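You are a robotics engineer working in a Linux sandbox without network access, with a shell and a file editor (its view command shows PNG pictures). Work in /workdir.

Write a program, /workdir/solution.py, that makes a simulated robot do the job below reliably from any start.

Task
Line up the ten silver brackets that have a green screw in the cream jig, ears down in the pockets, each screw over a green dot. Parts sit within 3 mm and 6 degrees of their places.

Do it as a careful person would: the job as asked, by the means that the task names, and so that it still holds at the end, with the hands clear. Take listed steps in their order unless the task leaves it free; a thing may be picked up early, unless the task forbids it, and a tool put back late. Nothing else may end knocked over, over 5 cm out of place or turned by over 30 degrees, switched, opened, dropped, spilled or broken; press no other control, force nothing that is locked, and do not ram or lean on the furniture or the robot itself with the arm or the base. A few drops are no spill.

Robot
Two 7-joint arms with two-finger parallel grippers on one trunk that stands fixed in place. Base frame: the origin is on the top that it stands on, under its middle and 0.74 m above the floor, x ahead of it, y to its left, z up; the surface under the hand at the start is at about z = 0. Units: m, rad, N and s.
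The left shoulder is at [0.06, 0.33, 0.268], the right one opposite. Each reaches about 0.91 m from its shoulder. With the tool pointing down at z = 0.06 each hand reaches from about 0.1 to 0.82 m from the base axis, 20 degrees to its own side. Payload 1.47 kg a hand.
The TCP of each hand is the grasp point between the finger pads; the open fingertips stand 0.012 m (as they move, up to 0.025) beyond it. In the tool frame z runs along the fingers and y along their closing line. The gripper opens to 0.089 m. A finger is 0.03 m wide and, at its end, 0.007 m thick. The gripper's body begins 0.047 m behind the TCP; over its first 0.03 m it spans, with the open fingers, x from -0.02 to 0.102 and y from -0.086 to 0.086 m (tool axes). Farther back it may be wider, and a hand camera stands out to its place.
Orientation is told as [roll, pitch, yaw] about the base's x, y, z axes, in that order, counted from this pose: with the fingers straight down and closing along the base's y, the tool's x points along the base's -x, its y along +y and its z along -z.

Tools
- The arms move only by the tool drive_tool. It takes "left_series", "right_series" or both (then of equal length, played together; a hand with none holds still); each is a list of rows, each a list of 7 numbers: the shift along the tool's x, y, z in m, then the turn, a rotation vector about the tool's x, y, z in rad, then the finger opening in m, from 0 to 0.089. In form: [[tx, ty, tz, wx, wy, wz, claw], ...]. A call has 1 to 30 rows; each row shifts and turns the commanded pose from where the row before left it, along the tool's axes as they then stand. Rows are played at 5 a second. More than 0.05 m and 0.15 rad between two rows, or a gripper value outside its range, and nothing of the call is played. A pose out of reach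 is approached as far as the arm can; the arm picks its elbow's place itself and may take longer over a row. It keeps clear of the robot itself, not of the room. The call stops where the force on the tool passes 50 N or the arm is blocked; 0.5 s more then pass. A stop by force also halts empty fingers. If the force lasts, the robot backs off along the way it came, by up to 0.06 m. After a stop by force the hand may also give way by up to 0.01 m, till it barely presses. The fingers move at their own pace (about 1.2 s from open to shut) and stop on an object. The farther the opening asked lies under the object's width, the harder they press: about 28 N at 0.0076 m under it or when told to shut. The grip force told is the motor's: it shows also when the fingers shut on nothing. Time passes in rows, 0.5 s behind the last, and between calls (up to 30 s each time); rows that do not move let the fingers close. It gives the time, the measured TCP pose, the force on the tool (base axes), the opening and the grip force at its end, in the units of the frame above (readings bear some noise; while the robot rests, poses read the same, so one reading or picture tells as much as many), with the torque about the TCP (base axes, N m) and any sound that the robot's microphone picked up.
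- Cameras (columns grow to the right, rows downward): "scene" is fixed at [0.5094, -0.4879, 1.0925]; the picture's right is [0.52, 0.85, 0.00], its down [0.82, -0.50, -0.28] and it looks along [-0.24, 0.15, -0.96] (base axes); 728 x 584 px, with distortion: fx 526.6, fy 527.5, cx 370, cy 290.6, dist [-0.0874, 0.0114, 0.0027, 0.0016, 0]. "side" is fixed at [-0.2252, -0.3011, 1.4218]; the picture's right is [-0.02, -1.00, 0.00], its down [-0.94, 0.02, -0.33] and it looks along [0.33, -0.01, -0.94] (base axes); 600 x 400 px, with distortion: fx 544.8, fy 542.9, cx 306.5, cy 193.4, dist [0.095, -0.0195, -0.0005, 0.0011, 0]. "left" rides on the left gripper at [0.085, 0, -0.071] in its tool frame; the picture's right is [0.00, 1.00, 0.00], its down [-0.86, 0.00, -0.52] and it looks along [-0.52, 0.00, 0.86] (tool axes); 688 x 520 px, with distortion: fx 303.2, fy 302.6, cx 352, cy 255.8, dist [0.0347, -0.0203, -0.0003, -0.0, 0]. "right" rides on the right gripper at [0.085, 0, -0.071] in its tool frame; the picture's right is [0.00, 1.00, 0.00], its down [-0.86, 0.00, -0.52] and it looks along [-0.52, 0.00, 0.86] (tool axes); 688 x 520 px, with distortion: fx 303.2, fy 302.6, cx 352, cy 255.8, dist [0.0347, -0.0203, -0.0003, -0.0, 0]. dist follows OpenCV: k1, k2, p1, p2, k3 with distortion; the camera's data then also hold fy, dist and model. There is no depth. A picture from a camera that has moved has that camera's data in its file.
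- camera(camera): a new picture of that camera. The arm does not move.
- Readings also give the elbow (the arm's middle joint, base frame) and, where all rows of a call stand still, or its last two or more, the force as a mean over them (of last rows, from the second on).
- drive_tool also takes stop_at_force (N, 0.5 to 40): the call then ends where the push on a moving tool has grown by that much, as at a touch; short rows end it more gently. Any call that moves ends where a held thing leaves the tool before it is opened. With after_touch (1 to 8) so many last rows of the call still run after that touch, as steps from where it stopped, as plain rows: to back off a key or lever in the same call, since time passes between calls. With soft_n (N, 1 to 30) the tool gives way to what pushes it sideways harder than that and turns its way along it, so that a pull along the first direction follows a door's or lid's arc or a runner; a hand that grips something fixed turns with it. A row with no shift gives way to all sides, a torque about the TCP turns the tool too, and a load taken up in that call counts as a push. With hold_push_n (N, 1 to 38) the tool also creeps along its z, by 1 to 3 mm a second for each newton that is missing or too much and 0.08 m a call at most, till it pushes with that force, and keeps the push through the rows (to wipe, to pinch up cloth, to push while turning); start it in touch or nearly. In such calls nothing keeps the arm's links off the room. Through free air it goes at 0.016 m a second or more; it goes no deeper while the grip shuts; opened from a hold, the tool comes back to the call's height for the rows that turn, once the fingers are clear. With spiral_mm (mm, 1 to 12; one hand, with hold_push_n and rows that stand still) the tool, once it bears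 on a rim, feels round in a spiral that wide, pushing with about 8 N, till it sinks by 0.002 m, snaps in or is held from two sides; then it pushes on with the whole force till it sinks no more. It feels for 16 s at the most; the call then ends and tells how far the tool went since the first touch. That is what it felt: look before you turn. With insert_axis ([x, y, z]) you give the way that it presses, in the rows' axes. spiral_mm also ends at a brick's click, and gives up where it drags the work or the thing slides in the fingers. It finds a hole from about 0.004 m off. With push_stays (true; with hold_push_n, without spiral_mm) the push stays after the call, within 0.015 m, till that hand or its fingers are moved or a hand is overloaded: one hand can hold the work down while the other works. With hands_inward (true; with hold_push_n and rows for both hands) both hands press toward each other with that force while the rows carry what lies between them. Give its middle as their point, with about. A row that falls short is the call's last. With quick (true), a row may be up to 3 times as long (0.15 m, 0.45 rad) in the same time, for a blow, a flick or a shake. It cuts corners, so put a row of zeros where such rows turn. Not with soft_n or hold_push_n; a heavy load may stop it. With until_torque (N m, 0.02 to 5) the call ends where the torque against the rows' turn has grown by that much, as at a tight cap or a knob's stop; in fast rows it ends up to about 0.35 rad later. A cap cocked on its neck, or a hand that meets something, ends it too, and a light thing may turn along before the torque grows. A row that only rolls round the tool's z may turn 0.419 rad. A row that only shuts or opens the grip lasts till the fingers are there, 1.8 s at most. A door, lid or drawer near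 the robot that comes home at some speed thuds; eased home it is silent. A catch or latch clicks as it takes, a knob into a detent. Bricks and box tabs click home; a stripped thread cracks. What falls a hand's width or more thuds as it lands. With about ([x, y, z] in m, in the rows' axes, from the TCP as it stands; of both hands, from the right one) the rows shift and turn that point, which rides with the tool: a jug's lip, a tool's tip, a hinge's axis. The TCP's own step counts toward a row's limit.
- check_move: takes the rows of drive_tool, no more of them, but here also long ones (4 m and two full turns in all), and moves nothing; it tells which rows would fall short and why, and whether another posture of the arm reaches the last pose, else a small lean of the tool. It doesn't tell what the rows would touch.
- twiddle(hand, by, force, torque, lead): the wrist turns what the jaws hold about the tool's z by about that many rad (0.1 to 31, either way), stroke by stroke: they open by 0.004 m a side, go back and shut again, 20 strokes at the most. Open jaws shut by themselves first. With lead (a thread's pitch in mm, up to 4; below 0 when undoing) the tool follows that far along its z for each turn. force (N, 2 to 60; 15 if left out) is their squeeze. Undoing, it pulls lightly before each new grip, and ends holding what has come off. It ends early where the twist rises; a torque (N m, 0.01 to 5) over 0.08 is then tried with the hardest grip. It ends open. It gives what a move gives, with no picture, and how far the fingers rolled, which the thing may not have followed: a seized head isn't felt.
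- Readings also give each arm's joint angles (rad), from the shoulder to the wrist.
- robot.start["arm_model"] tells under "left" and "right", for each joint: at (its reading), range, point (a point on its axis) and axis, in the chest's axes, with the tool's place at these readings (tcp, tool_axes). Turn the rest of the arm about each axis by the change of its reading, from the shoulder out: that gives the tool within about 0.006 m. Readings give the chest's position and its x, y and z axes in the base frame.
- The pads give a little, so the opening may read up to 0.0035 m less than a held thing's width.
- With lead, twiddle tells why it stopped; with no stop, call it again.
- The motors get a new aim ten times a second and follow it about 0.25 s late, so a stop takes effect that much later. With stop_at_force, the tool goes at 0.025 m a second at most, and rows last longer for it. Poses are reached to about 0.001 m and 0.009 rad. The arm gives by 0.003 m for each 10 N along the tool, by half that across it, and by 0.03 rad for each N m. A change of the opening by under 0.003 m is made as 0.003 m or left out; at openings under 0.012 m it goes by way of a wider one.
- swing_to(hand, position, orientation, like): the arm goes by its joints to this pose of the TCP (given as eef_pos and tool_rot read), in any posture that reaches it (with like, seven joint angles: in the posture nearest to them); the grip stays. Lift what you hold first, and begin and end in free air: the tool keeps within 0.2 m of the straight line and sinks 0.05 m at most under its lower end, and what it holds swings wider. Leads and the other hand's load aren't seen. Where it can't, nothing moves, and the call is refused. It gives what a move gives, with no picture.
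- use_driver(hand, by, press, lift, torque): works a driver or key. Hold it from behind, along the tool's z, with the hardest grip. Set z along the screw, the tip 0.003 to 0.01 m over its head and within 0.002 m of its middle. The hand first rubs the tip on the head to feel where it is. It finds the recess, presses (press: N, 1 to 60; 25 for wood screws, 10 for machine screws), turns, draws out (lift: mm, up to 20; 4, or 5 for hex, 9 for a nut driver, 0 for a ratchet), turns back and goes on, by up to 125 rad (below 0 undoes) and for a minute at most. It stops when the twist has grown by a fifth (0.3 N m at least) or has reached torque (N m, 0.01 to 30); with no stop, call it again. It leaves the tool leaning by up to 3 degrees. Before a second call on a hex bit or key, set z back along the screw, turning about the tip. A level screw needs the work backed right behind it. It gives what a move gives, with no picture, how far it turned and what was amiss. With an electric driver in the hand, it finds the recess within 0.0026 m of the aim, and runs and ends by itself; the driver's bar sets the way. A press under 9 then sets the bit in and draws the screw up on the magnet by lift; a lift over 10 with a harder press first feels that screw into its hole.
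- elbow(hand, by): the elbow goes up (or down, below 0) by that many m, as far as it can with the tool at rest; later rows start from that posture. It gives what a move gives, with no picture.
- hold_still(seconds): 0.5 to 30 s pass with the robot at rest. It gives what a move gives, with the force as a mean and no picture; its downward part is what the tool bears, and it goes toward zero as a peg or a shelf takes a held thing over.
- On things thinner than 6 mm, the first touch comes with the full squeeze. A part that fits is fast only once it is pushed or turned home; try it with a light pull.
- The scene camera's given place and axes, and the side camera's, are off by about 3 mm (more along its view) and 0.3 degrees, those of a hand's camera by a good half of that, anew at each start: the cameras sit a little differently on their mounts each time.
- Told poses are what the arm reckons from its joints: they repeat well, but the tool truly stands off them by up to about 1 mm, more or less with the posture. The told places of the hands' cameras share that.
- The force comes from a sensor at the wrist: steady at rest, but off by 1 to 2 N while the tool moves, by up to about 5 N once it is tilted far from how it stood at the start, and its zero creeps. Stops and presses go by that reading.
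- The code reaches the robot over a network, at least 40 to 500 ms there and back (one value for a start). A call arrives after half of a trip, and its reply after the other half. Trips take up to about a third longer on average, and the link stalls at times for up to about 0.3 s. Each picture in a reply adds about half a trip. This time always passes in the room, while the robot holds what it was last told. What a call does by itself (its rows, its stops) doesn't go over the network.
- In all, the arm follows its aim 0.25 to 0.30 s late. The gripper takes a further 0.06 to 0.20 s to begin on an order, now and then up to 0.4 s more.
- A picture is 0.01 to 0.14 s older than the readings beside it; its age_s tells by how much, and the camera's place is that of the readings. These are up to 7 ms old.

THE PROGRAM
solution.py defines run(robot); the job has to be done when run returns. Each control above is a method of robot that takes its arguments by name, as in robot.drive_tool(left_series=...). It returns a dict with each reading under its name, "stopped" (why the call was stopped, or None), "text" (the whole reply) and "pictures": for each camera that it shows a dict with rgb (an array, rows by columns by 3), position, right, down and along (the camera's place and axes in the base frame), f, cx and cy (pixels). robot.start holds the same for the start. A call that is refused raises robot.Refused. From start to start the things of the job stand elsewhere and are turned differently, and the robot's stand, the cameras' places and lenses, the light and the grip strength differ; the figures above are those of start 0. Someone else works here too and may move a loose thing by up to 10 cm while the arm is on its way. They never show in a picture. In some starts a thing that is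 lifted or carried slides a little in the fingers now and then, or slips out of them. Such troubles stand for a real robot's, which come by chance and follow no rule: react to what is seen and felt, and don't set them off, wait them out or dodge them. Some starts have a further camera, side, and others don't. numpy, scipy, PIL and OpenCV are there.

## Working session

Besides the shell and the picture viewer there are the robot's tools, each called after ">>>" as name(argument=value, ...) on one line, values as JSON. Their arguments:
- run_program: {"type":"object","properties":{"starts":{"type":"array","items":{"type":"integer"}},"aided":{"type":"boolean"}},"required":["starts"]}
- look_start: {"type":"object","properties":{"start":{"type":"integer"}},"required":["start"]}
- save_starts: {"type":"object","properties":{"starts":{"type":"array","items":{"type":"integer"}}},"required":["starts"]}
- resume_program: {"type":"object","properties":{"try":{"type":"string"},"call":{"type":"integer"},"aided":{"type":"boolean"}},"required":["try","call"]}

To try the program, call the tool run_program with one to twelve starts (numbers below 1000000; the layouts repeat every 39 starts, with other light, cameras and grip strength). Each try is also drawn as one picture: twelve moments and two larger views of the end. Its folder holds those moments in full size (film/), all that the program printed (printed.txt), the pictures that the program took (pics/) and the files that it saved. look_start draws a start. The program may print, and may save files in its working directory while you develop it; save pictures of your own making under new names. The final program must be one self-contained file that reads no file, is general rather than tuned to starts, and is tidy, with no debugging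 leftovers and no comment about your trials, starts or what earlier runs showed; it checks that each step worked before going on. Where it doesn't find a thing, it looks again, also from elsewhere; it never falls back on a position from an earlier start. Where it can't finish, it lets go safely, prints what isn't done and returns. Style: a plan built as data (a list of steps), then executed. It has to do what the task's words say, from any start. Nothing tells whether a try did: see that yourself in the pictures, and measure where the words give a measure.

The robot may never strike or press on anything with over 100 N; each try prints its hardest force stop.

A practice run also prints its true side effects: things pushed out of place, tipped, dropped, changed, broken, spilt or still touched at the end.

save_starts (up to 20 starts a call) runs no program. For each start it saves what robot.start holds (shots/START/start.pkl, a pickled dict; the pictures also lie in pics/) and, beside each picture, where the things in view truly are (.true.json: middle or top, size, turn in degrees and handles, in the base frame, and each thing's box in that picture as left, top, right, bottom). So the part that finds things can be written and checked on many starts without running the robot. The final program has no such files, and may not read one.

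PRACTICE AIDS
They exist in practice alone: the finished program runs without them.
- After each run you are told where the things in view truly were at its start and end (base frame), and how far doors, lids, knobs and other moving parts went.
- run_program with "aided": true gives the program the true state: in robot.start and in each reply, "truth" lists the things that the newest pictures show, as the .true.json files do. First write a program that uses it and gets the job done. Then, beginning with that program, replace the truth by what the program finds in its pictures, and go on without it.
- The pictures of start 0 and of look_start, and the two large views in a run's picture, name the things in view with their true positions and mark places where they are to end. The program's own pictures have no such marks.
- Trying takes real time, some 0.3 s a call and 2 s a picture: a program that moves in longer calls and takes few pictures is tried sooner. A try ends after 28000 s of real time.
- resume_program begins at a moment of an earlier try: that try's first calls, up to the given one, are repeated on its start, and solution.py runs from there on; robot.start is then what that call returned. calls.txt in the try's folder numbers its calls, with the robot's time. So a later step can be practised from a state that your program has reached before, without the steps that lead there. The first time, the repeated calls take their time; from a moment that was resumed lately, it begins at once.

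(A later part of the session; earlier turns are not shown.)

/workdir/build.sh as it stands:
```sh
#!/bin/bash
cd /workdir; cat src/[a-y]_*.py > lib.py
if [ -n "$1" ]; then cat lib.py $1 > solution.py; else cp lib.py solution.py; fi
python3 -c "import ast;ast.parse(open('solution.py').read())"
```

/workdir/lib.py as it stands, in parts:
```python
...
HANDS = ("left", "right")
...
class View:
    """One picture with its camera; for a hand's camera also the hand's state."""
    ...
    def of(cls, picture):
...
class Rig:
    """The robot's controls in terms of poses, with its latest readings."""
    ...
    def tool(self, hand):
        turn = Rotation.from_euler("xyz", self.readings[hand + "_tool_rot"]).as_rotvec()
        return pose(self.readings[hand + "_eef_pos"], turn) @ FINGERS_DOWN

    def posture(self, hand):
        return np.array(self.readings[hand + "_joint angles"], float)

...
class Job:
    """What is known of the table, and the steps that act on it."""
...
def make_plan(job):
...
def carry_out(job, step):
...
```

```bash
cd /workdir && cat src/m_mover.py src/n_grips.py src/x_plan.py x_dbg.py
```

```text
# ------------------------------------------------------- moving and looking

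PARKED = np.array([0, -0.96, 0, 2.09, 0, 2.02, 0])
ALL_HEADINGS = np.arange(12) * np.pi / 6


def viewpoint(target, height, heading):
    """Tool pose at a given height whose camera sees a spot of the table from the side of the heading."""
    offset = 0.45 * (height + 0.071) - 0.085
    x, y = target[0] + offset * np.cos(heading), target[1] + offset * np.sin(heading)
    return flat_pose(x, y, height, heading + np.pi) @ FINGERS_DOWN


def posture_cost(postures, clearances):
    """Penalty for postures close to an obstacle or to a joint's end."""
    slack = np.minimum(postures - JOINT_MIN, JOINT_MAX - postures)
    return 100 * np.maximum(TRANSIT_MARGIN - clearances, 0) + 4 * np.maximum(0.25 - slack, 0).sum(axis=-1)


class Mover:
    """Moves one arm at a time along planned paths; the other waits folded above its shoulder."""

    def __init__(self, rig, room):
        self.rig, self.room = rig, room
        self.random = np.random.default_rng(0)
        self.working = None

    def planner(self, hand, opening=WIDE_OPEN, load=None):
        """A planner for the time when the other arm is parked."""
        return Planner(self.room, hand, arm_spheres(OTHER[hand], PARKED), opening, load)

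    def is_near(self, hand, posture, within):
        return np.abs(self.rig.spheres(hand) - arm_spheres(hand, posture, self.rig.opening(hand))).max() < within

    def travel(self, hand, goal, load=None):
        """Swing to a posture in short steps, planning anew where the arm strays."""
        for attempt in range(4):
            planner = Planner(self.room, hand, self.rig.spheres(OTHER[hand]), self.rig.opening(hand), load)
            path = planner.route(self.rig.posture(hand), goal, self.random)
            if path is None:
                break
            stops = [stop for a, b in zip(path, path[1:]) for stop in between(a, b, 0.7 / (1 + attempt))[1:]]
            if all(self.rig.swing(hand, stop) and self.is_near(hand, stop, 0.03) for stop in stops):
                return
        raise StepFailed(f"the {hand} arm found no way to its next posture")

    def park(self, hand):
        if not self.is_near(hand, PARKED, 0.03):
            self.travel(hand, PARKED)

    def take_turn(self, hand):
        self.park(OTHER[hand])
        self.working = hand

    def look_at(self, target, height, headings=ALL_HEADINGS, hands=HANDS):
        """A picture of a spot from the viewpoint that is easiest to reach, or None if there is none."""
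        choices = []
        for hand in hands:
            planner = self.planner(hand, self.rig.opening(hand))
            for heading in headings:
                tool = viewpoint(target, height, heading)
                postures, clearances = planner.stances(tool)
                if len(postures) == 0:
                    continue
                costs = effort(postures, self.rig.posture(hand)) + posture_cost(postures, clearances)
                best = postures[costs.argmin()]
                eye = (tool @ self.rig.mount[hand])[:3, 3]
                blockers = self.rig.sight_blockers(hand, arm_spheres(hand, best))
                if not hidden_by_spheres(eye, unit(np.array([[*target[:2], 0]]) - eye), blockers)[0]:
                    choices.append((costs.min() + 2 * (hand != self.working), hand, best))
        for _, hand, posture in sorted(choices, key=lambda choice: choice[0])[:3]:
            try:
                self.take_turn(hand)
                self.travel(hand, posture)
            except StepFailed:
                continue
            return self.rig.look(hand)
        return None


# -------------------------------------------------------------------- grips

HOVER = 0.045  # height of a bracket's ears while it is carried


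@dataclass(eq=False)
class Grip:
    """A way to hold a bracket: the tool's pose in its frame and the openings that go with it."""
    tool: np.ndarray
    width: float
    opening: float
    cost: float


def make_grip(middle, yaw, lean, width, opening, cost):
    """The fingertips reach down to a point, and the hand leans about its closing line."""
    tips = raised(flat_pose(*middle, yaw), FINGER_HALF_WIDTH * abs(np.sin(lean)))
    tool = tips @ FINGERS_DOWN @ pose(rotvec=(0, lean, 0)) @ pose((0, 0, -tip_length(width)))
    return Grip(tool, width, opening, cost + 4 * lean ** 2 + 0.8 * abs(lean))


LEANS = np.radians([0, -15, 15, -30, 30, -45])
GRIPS = sorted(
    [make_grip((0, 0, 0.0045), yaw, lean, 0.066, 0.08, 0)  # by the legs
     for yaw in (np.pi / 2, -np.pi / 2) for lean in LEANS]
    + [make_grip((x, 0, 0.009), yaw, lean, 0.0116, 0.024, 1.5)  # across the bridge, beside the tab
       for x in (-0.018, 0.029) for yaw in (0, np.pi) for lean in LEANS[:-1]],
    key=lambda grip: grip.cost)


def hover_pose(bracket, grip):
    return raised(bracket @ grip.tool, max(HOVER - bracket[2, 3], 0.03))


def fingers_crowd(tool, opening, points):
    """Whether the open fingers would meet one of the points on their way down to a pose."""
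    points = points[np.linalg.norm(points[:, :2] - tool[:2, 3], axis=1) < 0.12]
    local = np.vstack([apply(inverse(raised(tool, height)), points) for height in (0, 0.007, 0.014)])[:, None]
    boxes = finger_boxes(opening)
    return ((local > boxes[:, 0] - 0.001) & (local < boxes[:, 1] + 0.001)).all(axis=2).any()


@dataclass
class Transfer:
    """One carry: who takes the bracket how, from which posture, and where to."""
    cost: float
    hand: str
    grip: Grip
    over_source: np.ndarray
    over_target: np.ndarray
    target: np.ndarray
    pocket: int = None


class Chooser:
    """Finds the hand, grip and postures for a carry."""

    def __init__(self, mover, obstacles):
        self.mover, self.obstacles = mover, obstacles
        self.known = {}

    def approaches(self, hand, grip, bracket):
        """Postures over a bracket's place from which the hand can go straight down, and their costs."""
        key = (hand, grip, bracket.tobytes())
            planner = self.mover.planner(hand, grip.opening)
            top, bottom = hover_pose(bracket, grip), bracket @ grip.tool
            postures, clearances = planner.stances(top)
            if len(postures):
                stride = 1 + len(postures) // 60
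                postures = postures[::stride]
                clearances = np.minimum(clearances[::stride], planner.descents(postures, top, bottom))
            usable = clearances > 0
            self.known[key] = postures[usable], posture_cost(postures[usable], clearances[usable])

    def transfers(self, hand, source, target, pocket=None):
        """Ways for one hand to carry a bracket from one pose to another, the cheapest first."""
        found = []
        for grip in GRIPS:
            if any(transfer.cost < grip.cost + 1 for transfer in found):
                break
            starts, start_costs = self.approaches(hand, grip, source)
            ends, end_costs = self.approaches(hand, grip, target) if len(starts) else ([], [])
            if len(ends) == 0:
                continue
            start_costs = start_costs + 0.2 * effort(starts, self.mover.rig.posture(hand))
            costs = start_costs[:, None] + 0.6 * effort(starts[:, None], ends) + end_costs
            start, end = np.unravel_index(costs.argmin(), costs.shape)
            crowding = 4 * fingers_crowd(source @ grip.tool, grip.opening, self.obstacles)
            found.append(Transfer(costs.min() + grip.cost + crowding, hand, grip, starts[start], ends[end], target, pocket))
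        return sorted(found, key=lambda transfer: transfer.cost)


# ----------------------------------------------------------------- the plan

@dataclass
class Step:
    name: str
    action: callable
    arguments: tuple = ()
    tries: int = 3


def make_plan(job):
    return [
        Step("map the table, its walls and the leaflets", job.map_room, tries=1),
        Step("survey the table and find the jig", job.locate_jig),
        *[Step(f"calibrate the {hand} camera", job.calibrate_camera, (hand,)) for hand in HANDS],
        *[Step(f"seat bracket {count + 1} of {POCKETS}", job.seat_bracket, tries=6) for count in range(POCKETS)],
        *[Step(f"take the {hand} hand clear", job.mover.park, (hand,)) for hand in HANDS],
    ]


def carry_out(job, step):
    for _ in range(step.tries):
        try:
            step.action(*step.arguments)
            return True
        except StepFailed as failure:
            print(f"{step.name}: {failure}")
            job.let_go()
    return False


def run(robot):
    job = Job(robot)
    plan = make_plan(job)
    for index, step in enumerate(plan):
        if not carry_out(job, step):
            print("Not done:", "; ".join(left.name for left in plan[index:]))
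            return
    print("All ten brackets lie in their pockets.")


# ---- dev instrumentation
import pickle as _pk
_run = run
def run(robot):
    views = []
    look, swing = Rig.look, Rig.swing
    def my_look(self, camera):
        v = look(self, camera); d = {k: getattr(v, k) for k in ('camera','matrix','distortion','hand','tool','opening')}
        d['time'] = self.readings['time']; d['posture'] = {h: self.posture(h) for h in HANDS}; views.append(d); print('DBG pic', len(views) - 1, d['time'], *(off(self.tool(camera), v.tool) if v.hand else ()))
        _pk.dump((views, self.told_mount, self.mount), open('views.pkl', 'wb')); return v
    def my_swing(self, h, q):
        q0 = self.posture(h); ok = swing(self, h, q); e = np.abs(self.spheres(h) - arm_spheres(h, q, self.opening(h))).max()
        if not ok or e > 0.02: print('DBG swing', h, ok, q0.round(2), q.round(2), self.posture(h).round(2), round(e, 3), self.readings['stopped'])
        return ok
    drive, seto = Rig.drive, Rig.set_opening
    def off(a, b):
        d = inverse(a) @ b; return (d[:3, 3] * 1000).round(1), np.degrees(rotvec_of(d[:3, :3])).round(1)
    def my_drive(self, h, goal, *a, **k):
        before = off(goal, self.tool(h)); r = drive(self, h, goal, *a, **k)
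        print('DBG drv', *before, '->', *off(goal, self.tool(h)), 'STOP' if r else '', self.readings[h + '_ft_force']); return r
    def my_seto(self, h, o):
        t = self.tool(h); seto(self, h, o); print('DBG drv grip', o, *off(t, self.tool(h)))
    Rig.look, Rig.swing, Rig.drive, Rig.set_opening = my_look, my_swing, my_drive, my_seto
    _run(robot)
    print(' ' * 1600)
```

```bash
cd /workdir && cat src/p_job.py
```

```text
# ------------------------------------------------------------------ the job

SURVEY_HEIGHT, CLOSE_HEIGHT = 0.34, 0.07
TOUCH_FORCE = 6


@dataclass(eq=False)
class Loose:
    """A bracket that is not yet in a pocket."""
    pose: np.ndarray
    grain: float  # pixel size of the picture that its pose comes from
    has_screw: bool = None
    failures: int = 0

    def lies_at(self, other):
        return np.linalg.norm(self.pose[:2, 3] - other[:2, 3]) < 0.012 and abs(self.pose[:3, 0] @ other[:3, 0]) > 0.98


def is_gone(view, bracket):
    """Whether a picture plainly shows bare table where a part of this bracket should be."""
    parts = [apply(bracket, metal) for metal, _ in SILHOUETTE]
    return view.pixel_size(bracket[:3, 3]) < 0.0018 and any(
        view.shows(part).all() and sample(view.not_blue, view.project(part)).mean() < 0.2 for part in parts)


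class Job:
    """What is known of the table, and the steps that act on it."""

    def __init__(self, robot):
        self.rig = Rig(robot)
        self.room = Room()
        self.mover = Mover(self.rig, self.room)
        self.survey_views = []
        self.jig = {}  # its pose as each arm reckons it
        self.loose = []
        self.filled = set()

    # ---- seeing

    def observe(self, view):
        """Bring the map and the list of loose brackets up to date with a picture."""
        self.room.add(view)
        seen = []
        for guess in spot_brackets(view, self.room):
            found, support = fit_bracket(view, guess, (0.003, 0.003, 0.002, 0, 0, 0.06))
            if support < 0.55 or is_brass(view, found):
                continue
            if tab_sign(view, found) < 0:
                found = found @ HALF_TURN
            grain = view.pixel_size(found[:3, 3])
            bracket = next((known for known in self.loose if known.lies_at(found)), None)
            if bracket is None:
                bracket = Loose(found, grain)
                self.loose.append(bracket)
            if grain < 1.3 * bracket.grain:
                bracket.pose, bracket.grain = found, grain
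            screw = shows_screw(view, found)
            if screw is not None and (grain < 0.001 or bracket.has_screw is None):
                bracket.has_screw = screw
            seen.append(bracket)
        self.loose = [bracket for bracket in self.loose if bracket in seen or not is_gone(view, bracket.pose)]

    def look_at(self, *where, **how):
        view = self.mover.look_at(*where, **how)
        if view is not None:
            self.observe(view)
        return view

    def map_room(self):
        for camera, picture in self.rig.robot.start["pictures"].items():
            self.room.add(self.rig.view_of(camera, picture))
        self.room.find_walls_and_leaflets()

    def survey(self):
        """Sweep the hand cameras over the table; a repeated sweep looks from other places."""
        shift = self.mover.random.uniform(-0.1, 0.1) if self.survey_views else 0
        for y in np.arange(0.5 + shift, self.room.right + 0.1, -0.22):
            view = self.look_at((self.room.far - 0.44, y), SURVEY_HEIGHT, (np.pi / 2, -np.pi / 2),
                                ["left" if y > 0 else "right"])
            if view is not None:
                self.survey_views.append(view)
        self.room.find_walls_and_leaflets()

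    def locate_jig(self):
        self.survey()
        jig = find_jig(self.survey_views) if self.survey_views else None
        if jig is None:
            raise StepFailed("the row of green dots was not found")
        self.jig = dict.fromkeys(HANDS, jig)

    def pockets_from(self, hand):
        """The pockets in their order from this hand's end of the jig."""
        leftward = sorted(range(POCKETS), key=lambda number: pocket_pose(self.jig[hand], number)[1, 3])
        return leftward if hand == "right" else leftward[::-1]

    def calibrate_camera(self, hand):
        """Look at the dots from four sides and work out how the camera truly sits on the hand."""
        target = dot_places(self.jig[hand])[self.pockets_from(hand)[2]]
        views = [self.mover.look_at(target, height, heading + np.array([0, -0.4, 0.4]), [hand])
                 for heading, height in zip(np.arange(4) * np.pi / 2, (CLOSE_HEIGHT, 0.11) * 2)]
        views = [view for view in views if view is not None and len(find_dots(view)) >= 3]
        if len(views) < 3:
            raise StepFailed(f"the {hand} camera saw the dots from too few sides")
        mount, jig, misfit = calibrate(views, self.rig.told_mount[hand], self.jig[hand])
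        if np.median(np.abs(misfit)) > 1.5:
            raise StepFailed(f"the dots do not fit the {hand} camera's pictures")
        self.rig.mount[hand], self.jig[hand] = mount, jig
        for view in views:
            view.camera = view.tool @ mount
            self.observe(view)

    def check_screw(self, bracket):
        """Look at a bracket from the side of its tab, or else from one of its ends."""
        side = yaw_of(bracket.pose) + np.pi / 2
        for headings in (side + np.array([0, -0.5, 0.5]), side + np.array([-1.4, -1, 1, 1.4])):
            for height in (CLOSE_HEIGHT, 0.16):
                self.look_at(bracket.pose[:3, 3], height, headings)
                if bracket.has_screw is not None or bracket not in self.loose:
                    return
        bracket.failures += 1

    def next_bracket(self):
        """A loose bracket with a green screw, if possible one for the arm that is at work."""
        def order(bracket):
            return (bracket.failures, self.nearer_hand(bracket) != self.mover.working,
                    np.linalg.norm(bracket.pose[:2, 3] - self.jig["right"][:2, 3]))

        for _ in range(POCKETS):
            sure = [bracket for bracket in self.loose if bracket.has_screw]
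            unsure = [bracket for bracket in self.loose if bracket.has_screw is None and not bracket.failures]
            if len(sure) < POCKETS - len(self.filled) and unsure:
                self.check_screw(min(unsure, key=order))
            elif sure:
                return min(sure, key=order)
            else:
                self.survey()
        raise StepFailed("no further bracket with a green screw was found")

    @staticmethod
    def nearer_hand(bracket):
        return "left" if bracket.pose[1, 3] > 0 else "right"

    # ---- carrying

    def choose_transfer(self, bracket):
        others = [apply(other.pose, EDGES[:, 0]) for other in self.loose if other is not bracket]
        clutter = self.room.clutter()
        own = (np.abs(apply(inverse(bracket.pose), clutter)[:, :2]) < (0.06, 0.022)).all(axis=1)
        chooser = Chooser(self.mover, np.vstack(others + [clutter[~own]]))
        for hand in (self.nearer_hand(bracket), OTHER[self.nearer_hand(bracket)]):
            for number in (number for number in self.pockets_from(hand) if number not in self.filled):
                transfers = chooser.transfers(hand, bracket.pose, pocket_pose(self.jig[hand], number), number)
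                for transfer in transfers[bracket.failures % max(len(transfers), 1):]:
                    planner = self.mover.planner(hand, transfer.grip.width, inverse(transfer.grip.tool))
                    if planner.route(transfer.over_source, transfer.over_target, self.mover.random, patience=200):
                        return transfer
        raise StepFailed("no hand can carry the bracket to a free pocket")

    def lower(self, hand, goal, slow_from):
        """Go down to a pose, feeling for the last part of the way; returns how far above it the hand ended."""
        planner = self.mover.planner(hand, self.rig.opening(hand))
        if planner.descents(self.rig.posture(hand), self.rig.tool(hand), goal)[0] < -0.008:
            raise StepFailed(f"the {hand} arm has no room to go down")
        if not self.rig.drive(hand, raised(goal, slow_from)):
            self.rig.drive(hand, goal, stride=0.004, stop_at_force=TOUCH_FORCE)
        return self.rig.tool(hand)[2, 3] - goal[2, 3]

    def holds(self, hand, grip):
        return -0.005 < self.rig.opening(hand) - grip.width < 0.003

    def pick(self, bracket, transfer):
        hand, grip = transfer.hand, transfer.grip
        self.mover.take_turn(hand)
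        self.rig.set_opening(hand, grip.opening)
        self.mover.travel(hand, transfer.over_source)
        planned = bracket.pose
        view = self.rig.look(hand)
        self.observe(view)
        found, support = fit_bracket(view, bracket.pose, (0.004, 0.004, 0.004, 0, 0, 0.04))
        shift, turn = gap(planned, found)
        print("DBG hover", round(support, 2), found[:3, 3].round(4), round(np.degrees(yaw_of(found)), 1), round(shift, 4), round(turn, 2), bracket.has_screw)
        if bracket not in self.loose or not bracket.has_screw or support < 0.55 or shift > 0.015 or turn > 0.3:
            raise StepFailed("the bracket does not lie as it was seen before")
        short = self.lower(hand, found @ grip.tool, 0.024)
        if short > 0.002:
            raise StepFailed("the fingers touched something on their way down")
        self.rig.set_opening(hand, grip.width - 0.009)
        print("DBG grip", round(short, 4), self.rig.opening(hand), self.rig.readings[hand + "_grasp_force"], self.rig.readings[hand + "_ft_force"])
        if not self.holds(hand, grip):
            raise StepFailed(f"the fingers shut to {self.rig.opening(hand):.3f} m")
        self.loose.remove(bracket)
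        self.rig.drive(hand, hover_pose(found, grip))
        if not self.holds(hand, grip):
            raise StepFailed("the bracket left the fingers as it was lifted")

    def place(self, transfer):
        hand, grip, number = transfer.hand, transfer.grip, transfer.pocket
        self.mover.travel(hand, transfer.over_target, inverse(grip.tool))
        if not self.holds(hand, grip):
            raise StepFailed("the bracket left the fingers on the way")
        view = self.rig.look(hand)
        pads = grip.tool @ pose((0, 0, 0.012))
        held, support = fit_bracket(view, view.tool @ inverse(grip.tool), (0.008, 0.0005, 0.008, 0, 0.3, 0), pads)
        load = inverse(view.tool) @ held
        old = pocket_pose(self.jig[hand], number)
        self.jig[hand] = refit_jig(view, self.jig[hand], number)
        seat = pocket_pose(self.jig[hand], number)
        slide = inverse(pads) @ grip.tool @ load @ pads
        print("DBG held", round(support, 2), (slide[:3, 3] * 1000).round(1), np.degrees(rotvec_of(slide[:3, :3])).round(1), "jig", ((seat - old)[:3, 3] * 1000).round(1), match_dots(view, self.jig[hand], 0.006)[1])
        short = self.lower(hand, raised(seat @ inverse(load), 0.0005), 0.014)
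        print("DBG down", round(short, 4), self.rig.readings["stopped"], self.rig.readings[hand + "_ft_force"], self.rig.opening(hand))
        self.rig.set_opening(hand, grip.width + 0.008)
        self.rig.drive(hand, hover_pose(seat, grip))
        view = self.rig.look(hand)
        found, support = fit_bracket(view, seat, (0.003, 0.003, 0.002, 0.01, 0.01, 0.02))
        off = inverse(seat) @ found
        print("DBG seat", round(support, 2), (off[:3, 3] * 1000).round(1), np.degrees(rotvec_of(off[:3, :3])).round(1))
        self.filled.add(number)

    def seat_bracket(self):
        bracket = self.next_bracket()
        try:
            transfer = self.choose_transfer(bracket)
            print("DBG", self.rig.readings["time"], transfer.hand, transfer.pocket, transfer.grip.width, np.degrees(np.arcsin(transfer.grip.tool[2, 0])).round(), round(transfer.cost, 1), bracket.pose[:2, 3].round(3))
            self.pick(bracket, transfer)
            self.place(transfer)
        except StepFailed:
            bracket.failures += 1
            raise

    def let_go(self):
        """Open the working hand and take it up, clear of the things on the table."""
        hand = self.mover.working
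        if hand:
            self.rig.set_opening(hand, min(self.rig.opening(hand) + 0.012, WIDE_OPEN))
            tool = self.rig.tool(hand)
            if tool[2, 3] < CLOSE_HEIGHT - 0.005:
                self.rig.drive(hand, raised(tool, CLOSE_HEIGHT - tool[2, 3]))
```

View /workdir/start0/pics/000_scene.png

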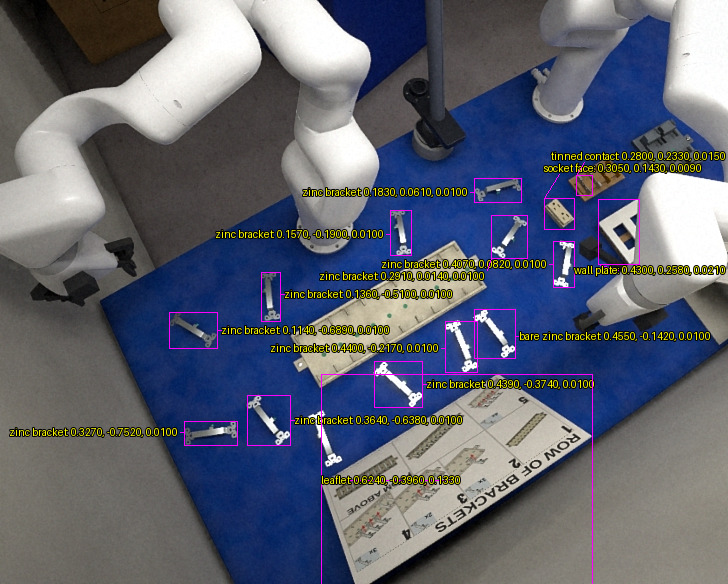

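```bash
cd /workdir && cat x_v.py common.py && ls runs && ls runs/010* && grep -v "^ *$" runs/010*/printed.txt | head -150
```

```text
from lib import *
from common import *
import pickle
def views_of(d):
    vs,told,mount=pickle.load(open(f'runs/{d}/views.pkl','rb')); out=[]
    for v in vs:
        v=View(**v); v.rgb=v.rgb.astype(np.float32)
        if v.hand: v.camera=v.tool@mount[v.hand]
        out.append(v)
    return out,told,mount
def ortho(v,T,hx,hy,res,z):
    X,Y=np.meshgrid(np.arange(-hx,hx+1e-9,res),np.arange(hy,-hy-1e-9,-res))
    px=v.project(apply(T,np.stack([X,Y,0*X+z],-1))).astype(np.float32)
    return np.clip(cv2.remap(v.rgb,px,None,cv2.INTER_CUBIC),0,255).astype(np.uint8)
import glob
def run_views(d):
    """views of a run made with x_dbg.py"""
    vs,told,mount=pickle.load(open(f'runs/{d}/views.pkl','rb')); fs=[f for f in sorted(glob.glob(f'runs/{d}/pics/*.png'),key=lambda f:int(f.split('/')[-1].split('_')[0])) if '/000_' not in f]
    assert len(fs)>=len(vs),(len(fs),len(vs))
    out=[]
    for m,f in zip(vs,fs):
        v=View(cv2.imread(f)[...,::-1].astype(np.float32),m['camera'],m['matrix'],m['distortion'],m['hand'],m['tool'],m['opening'])
        if v.hand: v.camera=v.tool@mount[v.hand]
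        S=[arm_spheres(h,m['posture'][h])[(SPHERE_LINK<=4)|(h!=v.hand)] for h in HANDS]
        v.cover(np.vstack(S+[MAST_SPHERES,BASE_SPHERES])); v.time=m['time']; v.file=f; out.append(v)
    return out,told,mount
def overlay(v,poses,box=None,k=2):
    im=cv2.resize(v.rgb.astype(np.uint8),None,fx=k,fy=k,interpolation=cv2.INTER_CUBIC)
    for B,col in zip(poses,[(255,0,0),(0,255,255),(255,255,0),(255,0,255)]*5):
        E=EDGES[in_sight(v,B,EDGES[:,0]),0]
        for p in v.project(apply(B,E)): cv2.circle(im,tuple(((p+0.5)*k-0.5).round().astype(int).tolist()),1,col,-1)
    if box: im=im[box[1]*k:box[3]*k,box[0]*k:box[2]*k]
    return im
import pickle,json,glob,numpy as np,cv2
def load(s): return pickle.load(open(f'/workdir/shots/{s}/start.pkl','rb'))
def truth(s):
    th={}
    for f in glob.glob(f'/workdir/shots/{s}/pics/*.true.json'):
        for t in json.load(open(f))['things']:
            th[(t['name'],tuple(t['centre']))]=t
    return list(th.values())
def proj(p,P):
    P=np.asarray(P,float); R=np.array([p['right'],p['down'],p['along']])
    q=(P-np.asarray(p['position']))@R.T
    x=q[...,0]/q[...,2]; y=q[...,1]/q[...,2]
    k1,k2,p1,p2,k3=p['dist']; r2=x*x+y*y
    d=1+k1*r2+k2*r2*r2+k3*r2**3
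    u=p['f']*(x*d+2*p1*x*y+p2*(r2+2*x*x))+p['cx']; v=p['fy']*(y*d+p1*(r2+2*y*y)+2*p2*x*y)+p['cy']
    bad=(q[...,2]<=0)|(r2>3)
    return np.stack([np.where(bad,-1e3,u),np.where(bad,-1e3,v)],-1)
def rect(p,x0,x1,y0,y1,res,z=0):
    xs=np.arange(x1,x0,-res); ys=np.arange(y1,y0,-res)
    X,Y=np.meshgrid(xs,ys,indexing='ij')
    uv=proj(p,np.stack([X,Y,np.full_like(X,z)],-1)).astype(np.float32)
    return cv2.remap(p['rgb'],uv[...,0],uv[...,1],cv2.INTER_CUBIC)
def loadpic(f):
    p=json.load(open(f[:-4]+'.json')); p['rgb']=cv2.imread(f)[...,::-1].copy(); return p
def save(f,im): cv2.imwrite(f,np.ascontiguousarray(im[...,::-1]))
def rectf(p,c,yaw,hx,hy,res,z):
    """image columns = local x, rows = -local y"""
    xs=np.arange(-hx,hx+1e-9,res); ys=np.arange(hy,-hy-1e-9,-res)
    X,Y=np.meshgrid(xs,ys); co,si=np.cos(yaw),np.sin(yaw)
    uv=proj(p,np.stack([c[0]+co*X-si*Y,c[1]+si*X+co*Y,np.full_like(X,z)],-1)).astype(np.float32)
    return cv2.remap(p['rgb'],uv[...,0],uv[...,1],cv2.INTER_CUBIC)
def grid(im,hx,hy,res,step=0.01):
    im=im.copy(); ov=im.copy()
    for x in np.arange(-int(hx/step),int(hx/step)+1)*step:
        u=int(round((x+hx)/res)); cv2.line(ov,(u,0),(u,im.shape[0]),(255,255,0) if abs(x)>1e-9 else (255,0,0),1); cv2.putText(im,str(int(round(x*1000))),(u+2,12),0,0.4,(255,255,255))
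    for y in np.arange(-int(hy/step),int(hy/step)+1)*step:
        v=int(round((hy-y)/res)); cv2.line(ov,(0,v),(im.shape[1],v),(255,255,0) if abs(y)>1e-9 else (255,0,0),1); cv2.putText(im,str(int(round(y*1000))),(2,v-2),0,0.4,(255,255,255))
    return cv2.addWeighted(im,0.65,ov,0.35,0)
003_start2
004_start27
005_start27
006_start27
007_start0
007_start9
008_start0
008_start14
008_start9
009_start0
009_start14
010_start14
calls.txt
film
film.png
pics
printed.txt
solution.py
views.pkl
DBG pic 0 13.6 [ 0.9  0.5 -0.3] [-0.2 -0.1  0.1]
DBG pic 1 17.2 [ 0.5  1.  -0.4] [-0.1 -0.1  0. ]
DBG pic 2 21.3 [-0.   0.5 -0.6] [0.  0.1 0. ]
DBG pic 3 31.8 [-1.8  1.1  0.3] [-0.2 -0.1  0. ]
DBG pic 4 38.8 [-1.1 -2.1 -0.4] [ 0.  -0.1  0.1]
DBG pic 5 48.3 [-0.4  1.1 -0.2] [-0.2  0.1 -0.1]
DBG pic 6 51.6 [-1.1  1.2 -0.2] [ 0.  -0.1  0.1]
DBG pic 7 58.6 [ 0.2  0.3 -0. ] [-0.   0.  -0.1]
DBG pic 8 62.1 [ 0.4  1.  -0. ] [-0.1 -0.1 -0. ]
DBG pic 9 73.6 [-2.7 -1.7 -0.8] [ 0.  -0.1  0.1]
DBG pic 10 76.2 [-1.5 -2.  -0.2] [ 0.  -0.1  0.2]
DBG pic 11 79.6 [ 0.3 -0.6  0.1] [-0.  -0.1  0.2]
DBG pic 12 86.7 [-2.8  1.4 -0.1] [-0.1 -0.1 -0.1]
DBG pic 13 90.9 [-2.7  1.  -0.3] [-0.1 -0.1  0. ]
DBG pic 14 93.9 [-0.3  1.   0.4] [ 0.1 -0.  -0.1]
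DBG 93.9 right 0 0.066 0.0 0.7 [ 0.443 -0.09 ]
DBG drv grip 0.08 [-0.4 -0.8  0.6] [ 0.1  0.  -0.2]
DBG pic 15 100.1 [-1.   0.8 -0.1] [-0.2 -0.1  0.2]
DBG hover 0.96 [ 0.4436 -0.0904  0.001 ] -17.3 0.0009 0.0 True
DBG drv [ -0.8   0.8 -19.7] [ 0.2 -0.1 -0.3] -> [ 0.1 -1.  -0.6] [-0.2  0.2  0.4]  [0.2, -0.4, -0.2]
DBG drv [  0.1  -1.  -24.6] [-0.2  0.2  0.4] -> [ 0.8  0.1 -0.1] [-0.2  0.2 -0.1]  [0.4, -0.2, -0.3]
DBG drv grip 0.057 [-0.3  0.2 -0.2] [ 0.2 -0.3 -0. ]
DBG grip 0.0001 0.0672 26.4 [0.7, -0.5, 1.0]
DBG drv [ 0.6  0.3 43.7] [-0.  -0.1 -0.1] -> [-0.  -0.2 -0.2] [ 0.   0.  -0.1]  [0.4, -0.6, -0.4]
DBG pic 16 111.5 [-2.2  1.2 -0. ] [-0.1 -0.1  0.1]
DBG held 0.81 [1.1 0.3 0.3] [ 0.  -3.6 -0. ] jig [ 0.4 -0.2  0. ] [0 2 3 4]
DBG drv [  3.3   0.7 -22.6] [ 0.1 -3.6  0. ] -> [-0.4 -0.2  0.1] [ 0.1 -0.2  0.1]  [0.1, -0.2, -0.4]
DBG drv [  0.5  -0.2 -13.9] [ 0.1 -0.2  0.1] -> [ 0.3 -0.2 -8.1] [ 0.1 -0.2  0.1] STOP [0.6, -0.5, -0.3]
DBG down 0.0081 stopped in row 3 (right hand): the force on the tool changed by as much as was asked; the commanded pose now lies on the row's line, as far along as the tool got [0.6, -0.5, -0.3] 0.0672
DBG drv grip 0.07400000000000001 [-0.1 -0.1 -0. ] [-0.5  0.3  0. ]
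DBG drv [-2.1 -0.6 28.2] [-0.3  3.7  0.1] -> [ 0.   0.7 -0.8] [ 0.1 -0.  -0. ]  [0.2, -0.3, -0.1]
DBG pic 17 117.7 [-2.1  0.9 -0.1] [-0.1 -0.1  0.1]
DBG seat 0.87 [ 0.9 -1.1  1.2] [0.6 0.4 0.6]
DBG 117.7 right 1 0.066 0.0 0.9 [ 0.143 -0.096]
DBG drv grip 0.08 [-0.  -0.1  0.2] [-0.1  0.1  0.1]
DBG pic 18 129.2 [-2.6 -1.5 -0. ] [ 0.  -0.3  0.1]
DBG hover 0.85 [ 0.1419 -0.0968  0.0009] 121.9 0.0011 0.01 True
DBG drv [  0.8  -0.5 -20.5] [-0.3  0.1  0.6] -> [-0.3  0.5  0.8] [ 0.2 -0.2 -0.4]  [0.5, -0.2, 0.0]
DBG drv [ -0.3   0.5 -23.2] [ 0.2 -0.2 -0.4] -> [ 0.6 -0.1  0.2] [ 0.2 -0.2  0. ]  [0.2, -0.5, 0.2]
DBG drv grip 0.057 [ 0.2 -0.1 -0.4] [-0.   0.1 -0. ]
DBG grip -0.0002 0.0672 27.9 [0.0, -0.3, 0.1]
DBG drv [ 0.8 -0.2 43.9] [ 0.2 -0.1  0. ] -> [-0.2 -0.2 -0.3] [-0.2  0.2  0.2]  [0.4, -0.6, -0.3]
DBG pic 19 140.3 [-1.6  1.4 -0.2] [-0.1 -0.   0. ]
DBG held 0.72 [3.1 0.3 3.9] [-0.  -1.7 -0. ] jig [-0.4 -0.2  0.2] [1 3 4 5]
DBG drv [  3.6  -0.2 -18.3] [-0.  -1.5  0.1] -> [ 0.  -0.3  0.1] [ 0.2 -0.3 -0. ]  [0.5, -0.5, -0.1]
DBG drv [  0.5  -0.3 -13.9] [ 0.2 -0.3 -0. ] -> [ 0.9 -0.1 -6.2] [-0.1  0.1  0.1] STOP [0.6, -1.9, 0.1]
DBG down 0.0062 stopped in row 4 (right hand): the force on the tool changed by as much as was asked; the commanded pose now lies on the row's line, as far along as the tool got [0.6, -1.9, 0.1] 0.0672
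DBG drv grip 0.07400000000000001 [-1.   0.4 -0. ] [ 0. -0.  0.]
DBG drv [-3.8  0.  26.3] [-0.1  1.8  0.1] -> [ 0.5 -0.7 -0. ] [-0.1  0.1 -0.3]  [0.6, -0.5, -0.1]
DBG pic 20 146.6 [-2.2  1.4 -0. ] [-0.2 -0.1  0. ]
DBG seat 0.87 [-0.2 -1.2  0.9] [ 0.2 -0.3 -0.4]
DBG 146.6 right 2 0.066 0.0 0.8 [ 0.329 -0.311]
DBG drv grip 0.08 [-0.2 -0.   0.2] [-0.1 -0.   0. ]
DBG pic 21 153.0 [-3.3  0.1 -0.2] [-0.1 -0.1  0. ]
DBG hover 0.99 [ 0.3284 -0.3111  0.001 ] 65.6 0.0007 0.0 True
DBG drv [  0.1  -0.2 -19.5] [ 0.2 -0.1 -0. ] -> [-0.  -1.2 -0.5] [-0.5  0.1 -0.1]  [0.7, -0.6, -0.2]
DBG drv [ -0.   -1.2 -24.5] [-0.5  0.1 -0.1] -> [0.2 0.8 0.2] [ 0.2 -0.2 -0.3]  [0.5, -0.5, 0.1]
DBG drv grip 0.057 [ 0.1  0.2 -0.3] [-0.1  0.1  0.2]
DBG grip -0.0002 0.0672 27.4 [0.6, -0.4, 0.1]
DBG drv [ 0.3  1.  43.9] [ 0.2 -0.1 -0.1] -> [-0.1 -0.5  0.6] [ 0.2 -0.1 -0.2]  [0.3, -0.6, -0.6]
DBG pic 22 165.8 [-2.   1.6 -0.2] [-0.1 -0.1  0. ]
DBG held 0.78 [3.7 0.3 2.2] [ 0.  -2.7 -0. ] jig [ 0.1  0.1 -0.2] [2 4 5 6]
DBG drv [  5.3   0.  -20.7] [-0.1 -2.7 -0. ] -> [0.4 0.5 0.6] [ 0.   0.1 -0. ]  [0.6, -0.6, -0.2]
DBG drv [  1.1   0.5 -13.4] [ 0.   0.1 -0. ] -> [ 1.1  0.1 -7.1] [ 0.   0.1 -0. ] STOP [1.0, -0.9, 0.9]
DBG down 0.0071 stopped in row 4 (right hand): the force on the tool changed by as much as was asked; the commanded pose now lies on the row's line, as far along as the tool got [1.0, -0.9, 0.9] 0.0672
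DBG drv grip 0.07400000000000001 [-1.1  0.6 -0.1] [-0.  0. -0.]
DBG drv [-4.8  0.4 27.4] [ 0.   2.8 -0. ] -> [0.1 0.2 0.3] [ 0.3  0.1 -0. ]  [0.6, -0.7, -0.1]
DBG pic 23 172.5 [-2.2  1.2 -0.3] [-0.1 -0.1  0.1]
DBG seat 0.93 [ 0.3 -0.3  1.2] [ 0.4 -0.1 -0.3]
DBG 172.5 right 3 0.066 15.0 2.3 [ 0.211 -0.31 ]
DBG drv grip 0.08 [-0.2 -0.2  0.2] [-0.1  0.   0. ]
DBG pic 24 192.0 [ 0.2 -1.3  0.1] [-0.  -0.   0.1]
DBG hover 0.99 [ 0.2097 -0.3087  0.0012] -144.6 0.0018 0.0 True
DBG drv [  3.3   0.7 -19.7] [ 0.1 -0.2  0.1] -> [ 0.5 -0.3  0.8] [0.1 0.4 0.1]  [0.4, -0.6, 0.6]
DBG drv [  6.7  -0.3 -22.4] [0.1 0.4 0.1] -> [ 0.1  0.1 -0.2] [-0.2  0.1 -0.2]  [0.2, -0.6, 0.5]
DBG drv grip 0.057 [-0.  -0.1 -0.3] [ 0.  -0.1 -0. ]
DBG grip 0.0002 0.0672 28.0 [0.3, -0.6, 0.9]
DBG drv [-11.3   0.1  41.8] [-0.2  0.  -0.2] -> [ 0.2 -0.3 -0.2] [ 0.2 -0.1 -0.1]  [0.5, -0.7, -0.3]
DBG pic 25 205.4 [-1.2  1.3  0.3] [-0.2 -0.2  0.2]
DBG held 0.88 [-1.8  0.2  4.1] [-0.  3. -0.] jig [-0.  -0.1  0.3] [1 3 4 5]
DBG drv [  2.2  -0.3 -18.1] [-0.1  3.  -0.2] -> [0.9 0.7 0.6] [ 0.1 -0.   0.1]  [0.6, -0.2, 0.0]
DBG drv [  3.8   0.7 -13.1] [ 0.1 -0.   0.1] -> [ 1.3 -1.   0. ] [-0.1  0.2 -0.2]  [0.3, -3.7, 0.7]
DBG down 0.0003 None [0.3, -3.7, 0.7] 0.0672
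DBG drv grip 0.07400000000000001 [-1.6  0.8 -0. ] [ 0.1  0.  -0. ]
DBG drv [-7.1 -0.3 30.9] [ 0.  -2.8 -0.2] -> [-0.2 -0.2 -0.2] [-0.2 -0.3  0.1]  [0.6, -0.2, -0.1]
DBG pic 26 212.4 [-1.9  1.1  0.1] [-0.2 -0.   0.1]
DBG seat 0.89 [-0.8  0.7  0.8] [ 0.9 -0.2 -0.1]
All ten brackets lie in their pockets.
```

```bash
cd /workdir && cat > x_exp.py <<'EOF'
import pickle as _pk
def run(robot):
    log = []
    look = Rig.look
    def my_look(self, camera):
        t0 = self.tool(camera); q0 = self.posture(camera)
        p0 = self.robot.camera(camera=camera)["pictures"][camera]
        self.readings = self.robot.hold_still(seconds=0.5)
        t1 = self.tool(camera)
        v = look(self, camera)
        p1 = v.tool @ self.told_mount[camera]
        self.readings = self.robot.hold_still(seconds=1.0)
        t2 = self.tool(camera)
        log.append(dict(hand=camera, t0=t0, t1=t1, t2=t2, c0=View.of(p0).camera, c1=p1, view=v, q=self.posture(camera), age=p0.get('age_s'), raw=dict((k, self.readings[k]) for k in self.readings if k != 'pictures')))
        return v
    Rig.look = my_look
    job = Job(robot)
    for step in make_plan(job)[:4]:
        carry_out(job, step)
    for l in log:
        v = l.pop('view'); l['view'] = dict(rgb=v.rgb.astype(np.uint8), camera=v.camera, matrix=v.matrix, distortion=v.distortion, hand=v.hand, tool=v.tool, opening=v.opening, covered=v.covered.astype(np.float16))
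    _pk.dump((log, job.rig.told_mount, job.rig.mount, job.jig, {h: Rig(robot).tool(h) for h in HANDS}), open('exp.pkl', 'wb'))
    print(' ' * 1600)
EOF
./build.sh x_exp.py
```

```text
(no output)
```

>>> run_program(starts=[14,9], aided=true)

```text
start 14: the program ran to its end; ended at 133 s after 86 calls; force stops 0; side effects: none; picture: runs/011_start14/film.png
truly, at the start (base frame, m): zinc bracket middle [0.192, 0.314, 0.01], turned 67.0 degrees; zinc bracket middle [0.332, 0.342, 0.01], turned 64.0 degrees; zinc bracket middle [0.568, 0.316, 0.01], turned -169.0 degrees; zinc bracket middle [0.431, 0.255, 0.01], turned -128.0 degrees; zinc bracket middle [0.465, 0.041, 0.01], turned -125.0 degrees; zinc bracket middle [0.446, -0.09, 0.01], turned -17.0 degrees; zinc bracket middle [0.33, -0.311, 0.01], turned 66.0 degrees; zinc bracket middle [0.212, -0.31, 0.01], turned -144.0 degrees; zinc bracket middle [0.143, -0.097, 0.01], turned 122.0 degrees; zinc bracket middle [0.402, -0.449, 0.01], turned 146.0 degrees; bare zinc bracket middle [0.455, -0.257, 0.01], turned 171.0 degrees; leaflet middle [0.626, -0.027, 0.133], turned -91.0 degrees; bare zinc bracket middle [0.455, 0.158, 0.01], turned 3.0 degrees; socket face middle [0.305, 0.443, 0.009], turned 5.0 degrees; wall plate middle [0.43, 0.558, 0.021], turned -90.0 degrees; tinned contact middle [0.28, 0.533, 0.015], turned 0.0 degrees
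truly, at the end (base frame, m): zinc bracket middle [0.192, 0.314, 0.01], turned 67.0 degrees; zinc bracket middle [0.332, 0.342, 0.01], turned 64.0 degrees; zinc bracket middle [0.568, 0.316, 0.01], turned -169.0 degrees; zinc bracket middle [0.431, 0.255, 0.01], turned -128.0 degrees; zinc bracket middle [0.465, 0.041, 0.01], turned -125.0 degrees; zinc bracket middle [0.446, -0.09, 0.01], turned -17.0 degrees; zinc bracket middle [0.33, -0.311, 0.01], turned 66.0 degrees; zinc bracket middle [0.212, -0.31, 0.01], turned -144.0 degrees; zinc bracket middle [0.143, -0.097, 0.01], turned 122.0 degrees; zinc bracket middle [0.402, -0.449, 0.01], turned 146.0 degrees; bare zinc bracket middle [0.455, -0.257, 0.01], turned 171.0 degrees; bare zinc bracket middle [0.455, 0.158, 0.01], turned 3.0 degrees; leaflet middle [0.626, -0.027, 0.133], turned -91.0 degrees

start 9: the program ran to its end; ended at 127 s after 84 calls; force stops 0; side effects: none; picture: runs/011_start9/film.png
truly, at the start (base frame, m): zinc bracket middle [0.092, 0.231, 0.01], turned -165.0 degrees; zinc bracket middle [0.226, 0.322, 0.01], turned 3.0 degrees; zinc bracket middle [0.379, 0.245, 0.01], turned -114.0 degrees; zinc bracket middle [0.147, 0.037, 0.01], turned 73.0 degrees; zinc bracket middle [0.412, 0.014, 0.01], turned 0.0 degrees; zinc bracket middle [0.419, -0.108, 0.01], turned 164.0 degrees; zinc bracket middle [0.175, -0.409, 0.01], turned -151.0 degrees; zinc bracket middle [0.309, -0.394, 0.01], turned 151.0 degrees; zinc bracket middle [0.053, -0.217, 0.01], turned -18.0 degrees; zinc bracket middle [0.46, -0.397, 0.01], turned -139.0 degrees; bare zinc bracket middle [0.405, 0.108, 0.01], turned 3.0 degrees; leaflet middle [0.592, -0.004, 0.133], turned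 -90.0 degrees; bare zinc bracket middle [0.405, -0.307, 0.01], turned 171.0 degrees; socket face middle [0.255, 0.393, 0.009], turned 5.0 degrees
truly, at the end (base frame, m): zinc bracket middle [0.092, 0.231, 0.01], turned -165.0 degrees; zinc bracket middle [0.226, 0.322, 0.01], turned 3.0 degrees; zinc bracket middle [0.379, 0.245, 0.01], turned -114.0 degrees; zinc bracket middle [0.147, 0.037, 0.01], turned 73.0 degrees; zinc bracket middle [0.412, 0.014, 0.01], turned 0.0 degrees; zinc bracket middle [0.419, -0.108, 0.01], turned 164.0 degrees; zinc bracket middle [0.175, -0.409, 0.01], turned -151.0 degrees; zinc bracket middle [0.309, -0.394, 0.01], turned 151.0 degrees; zinc bracket middle [0.053, -0.217, 0.01], turned -18.0 degrees; zinc bracket middle [0.46, -0.397, 0.01], turned -139.0 degrees; bare zinc bracket middle [0.405, -0.307, 0.01], turned 171.0 degrees; bare zinc bracket middle [0.405, 0.108, 0.01], turned 3.0 degrees; leaflet middle [0.592, -0.004, 0.133], turned -90.0 degrees; socket face middle [0.255, 0.393, 0.009], turned 5.0 degrees
```

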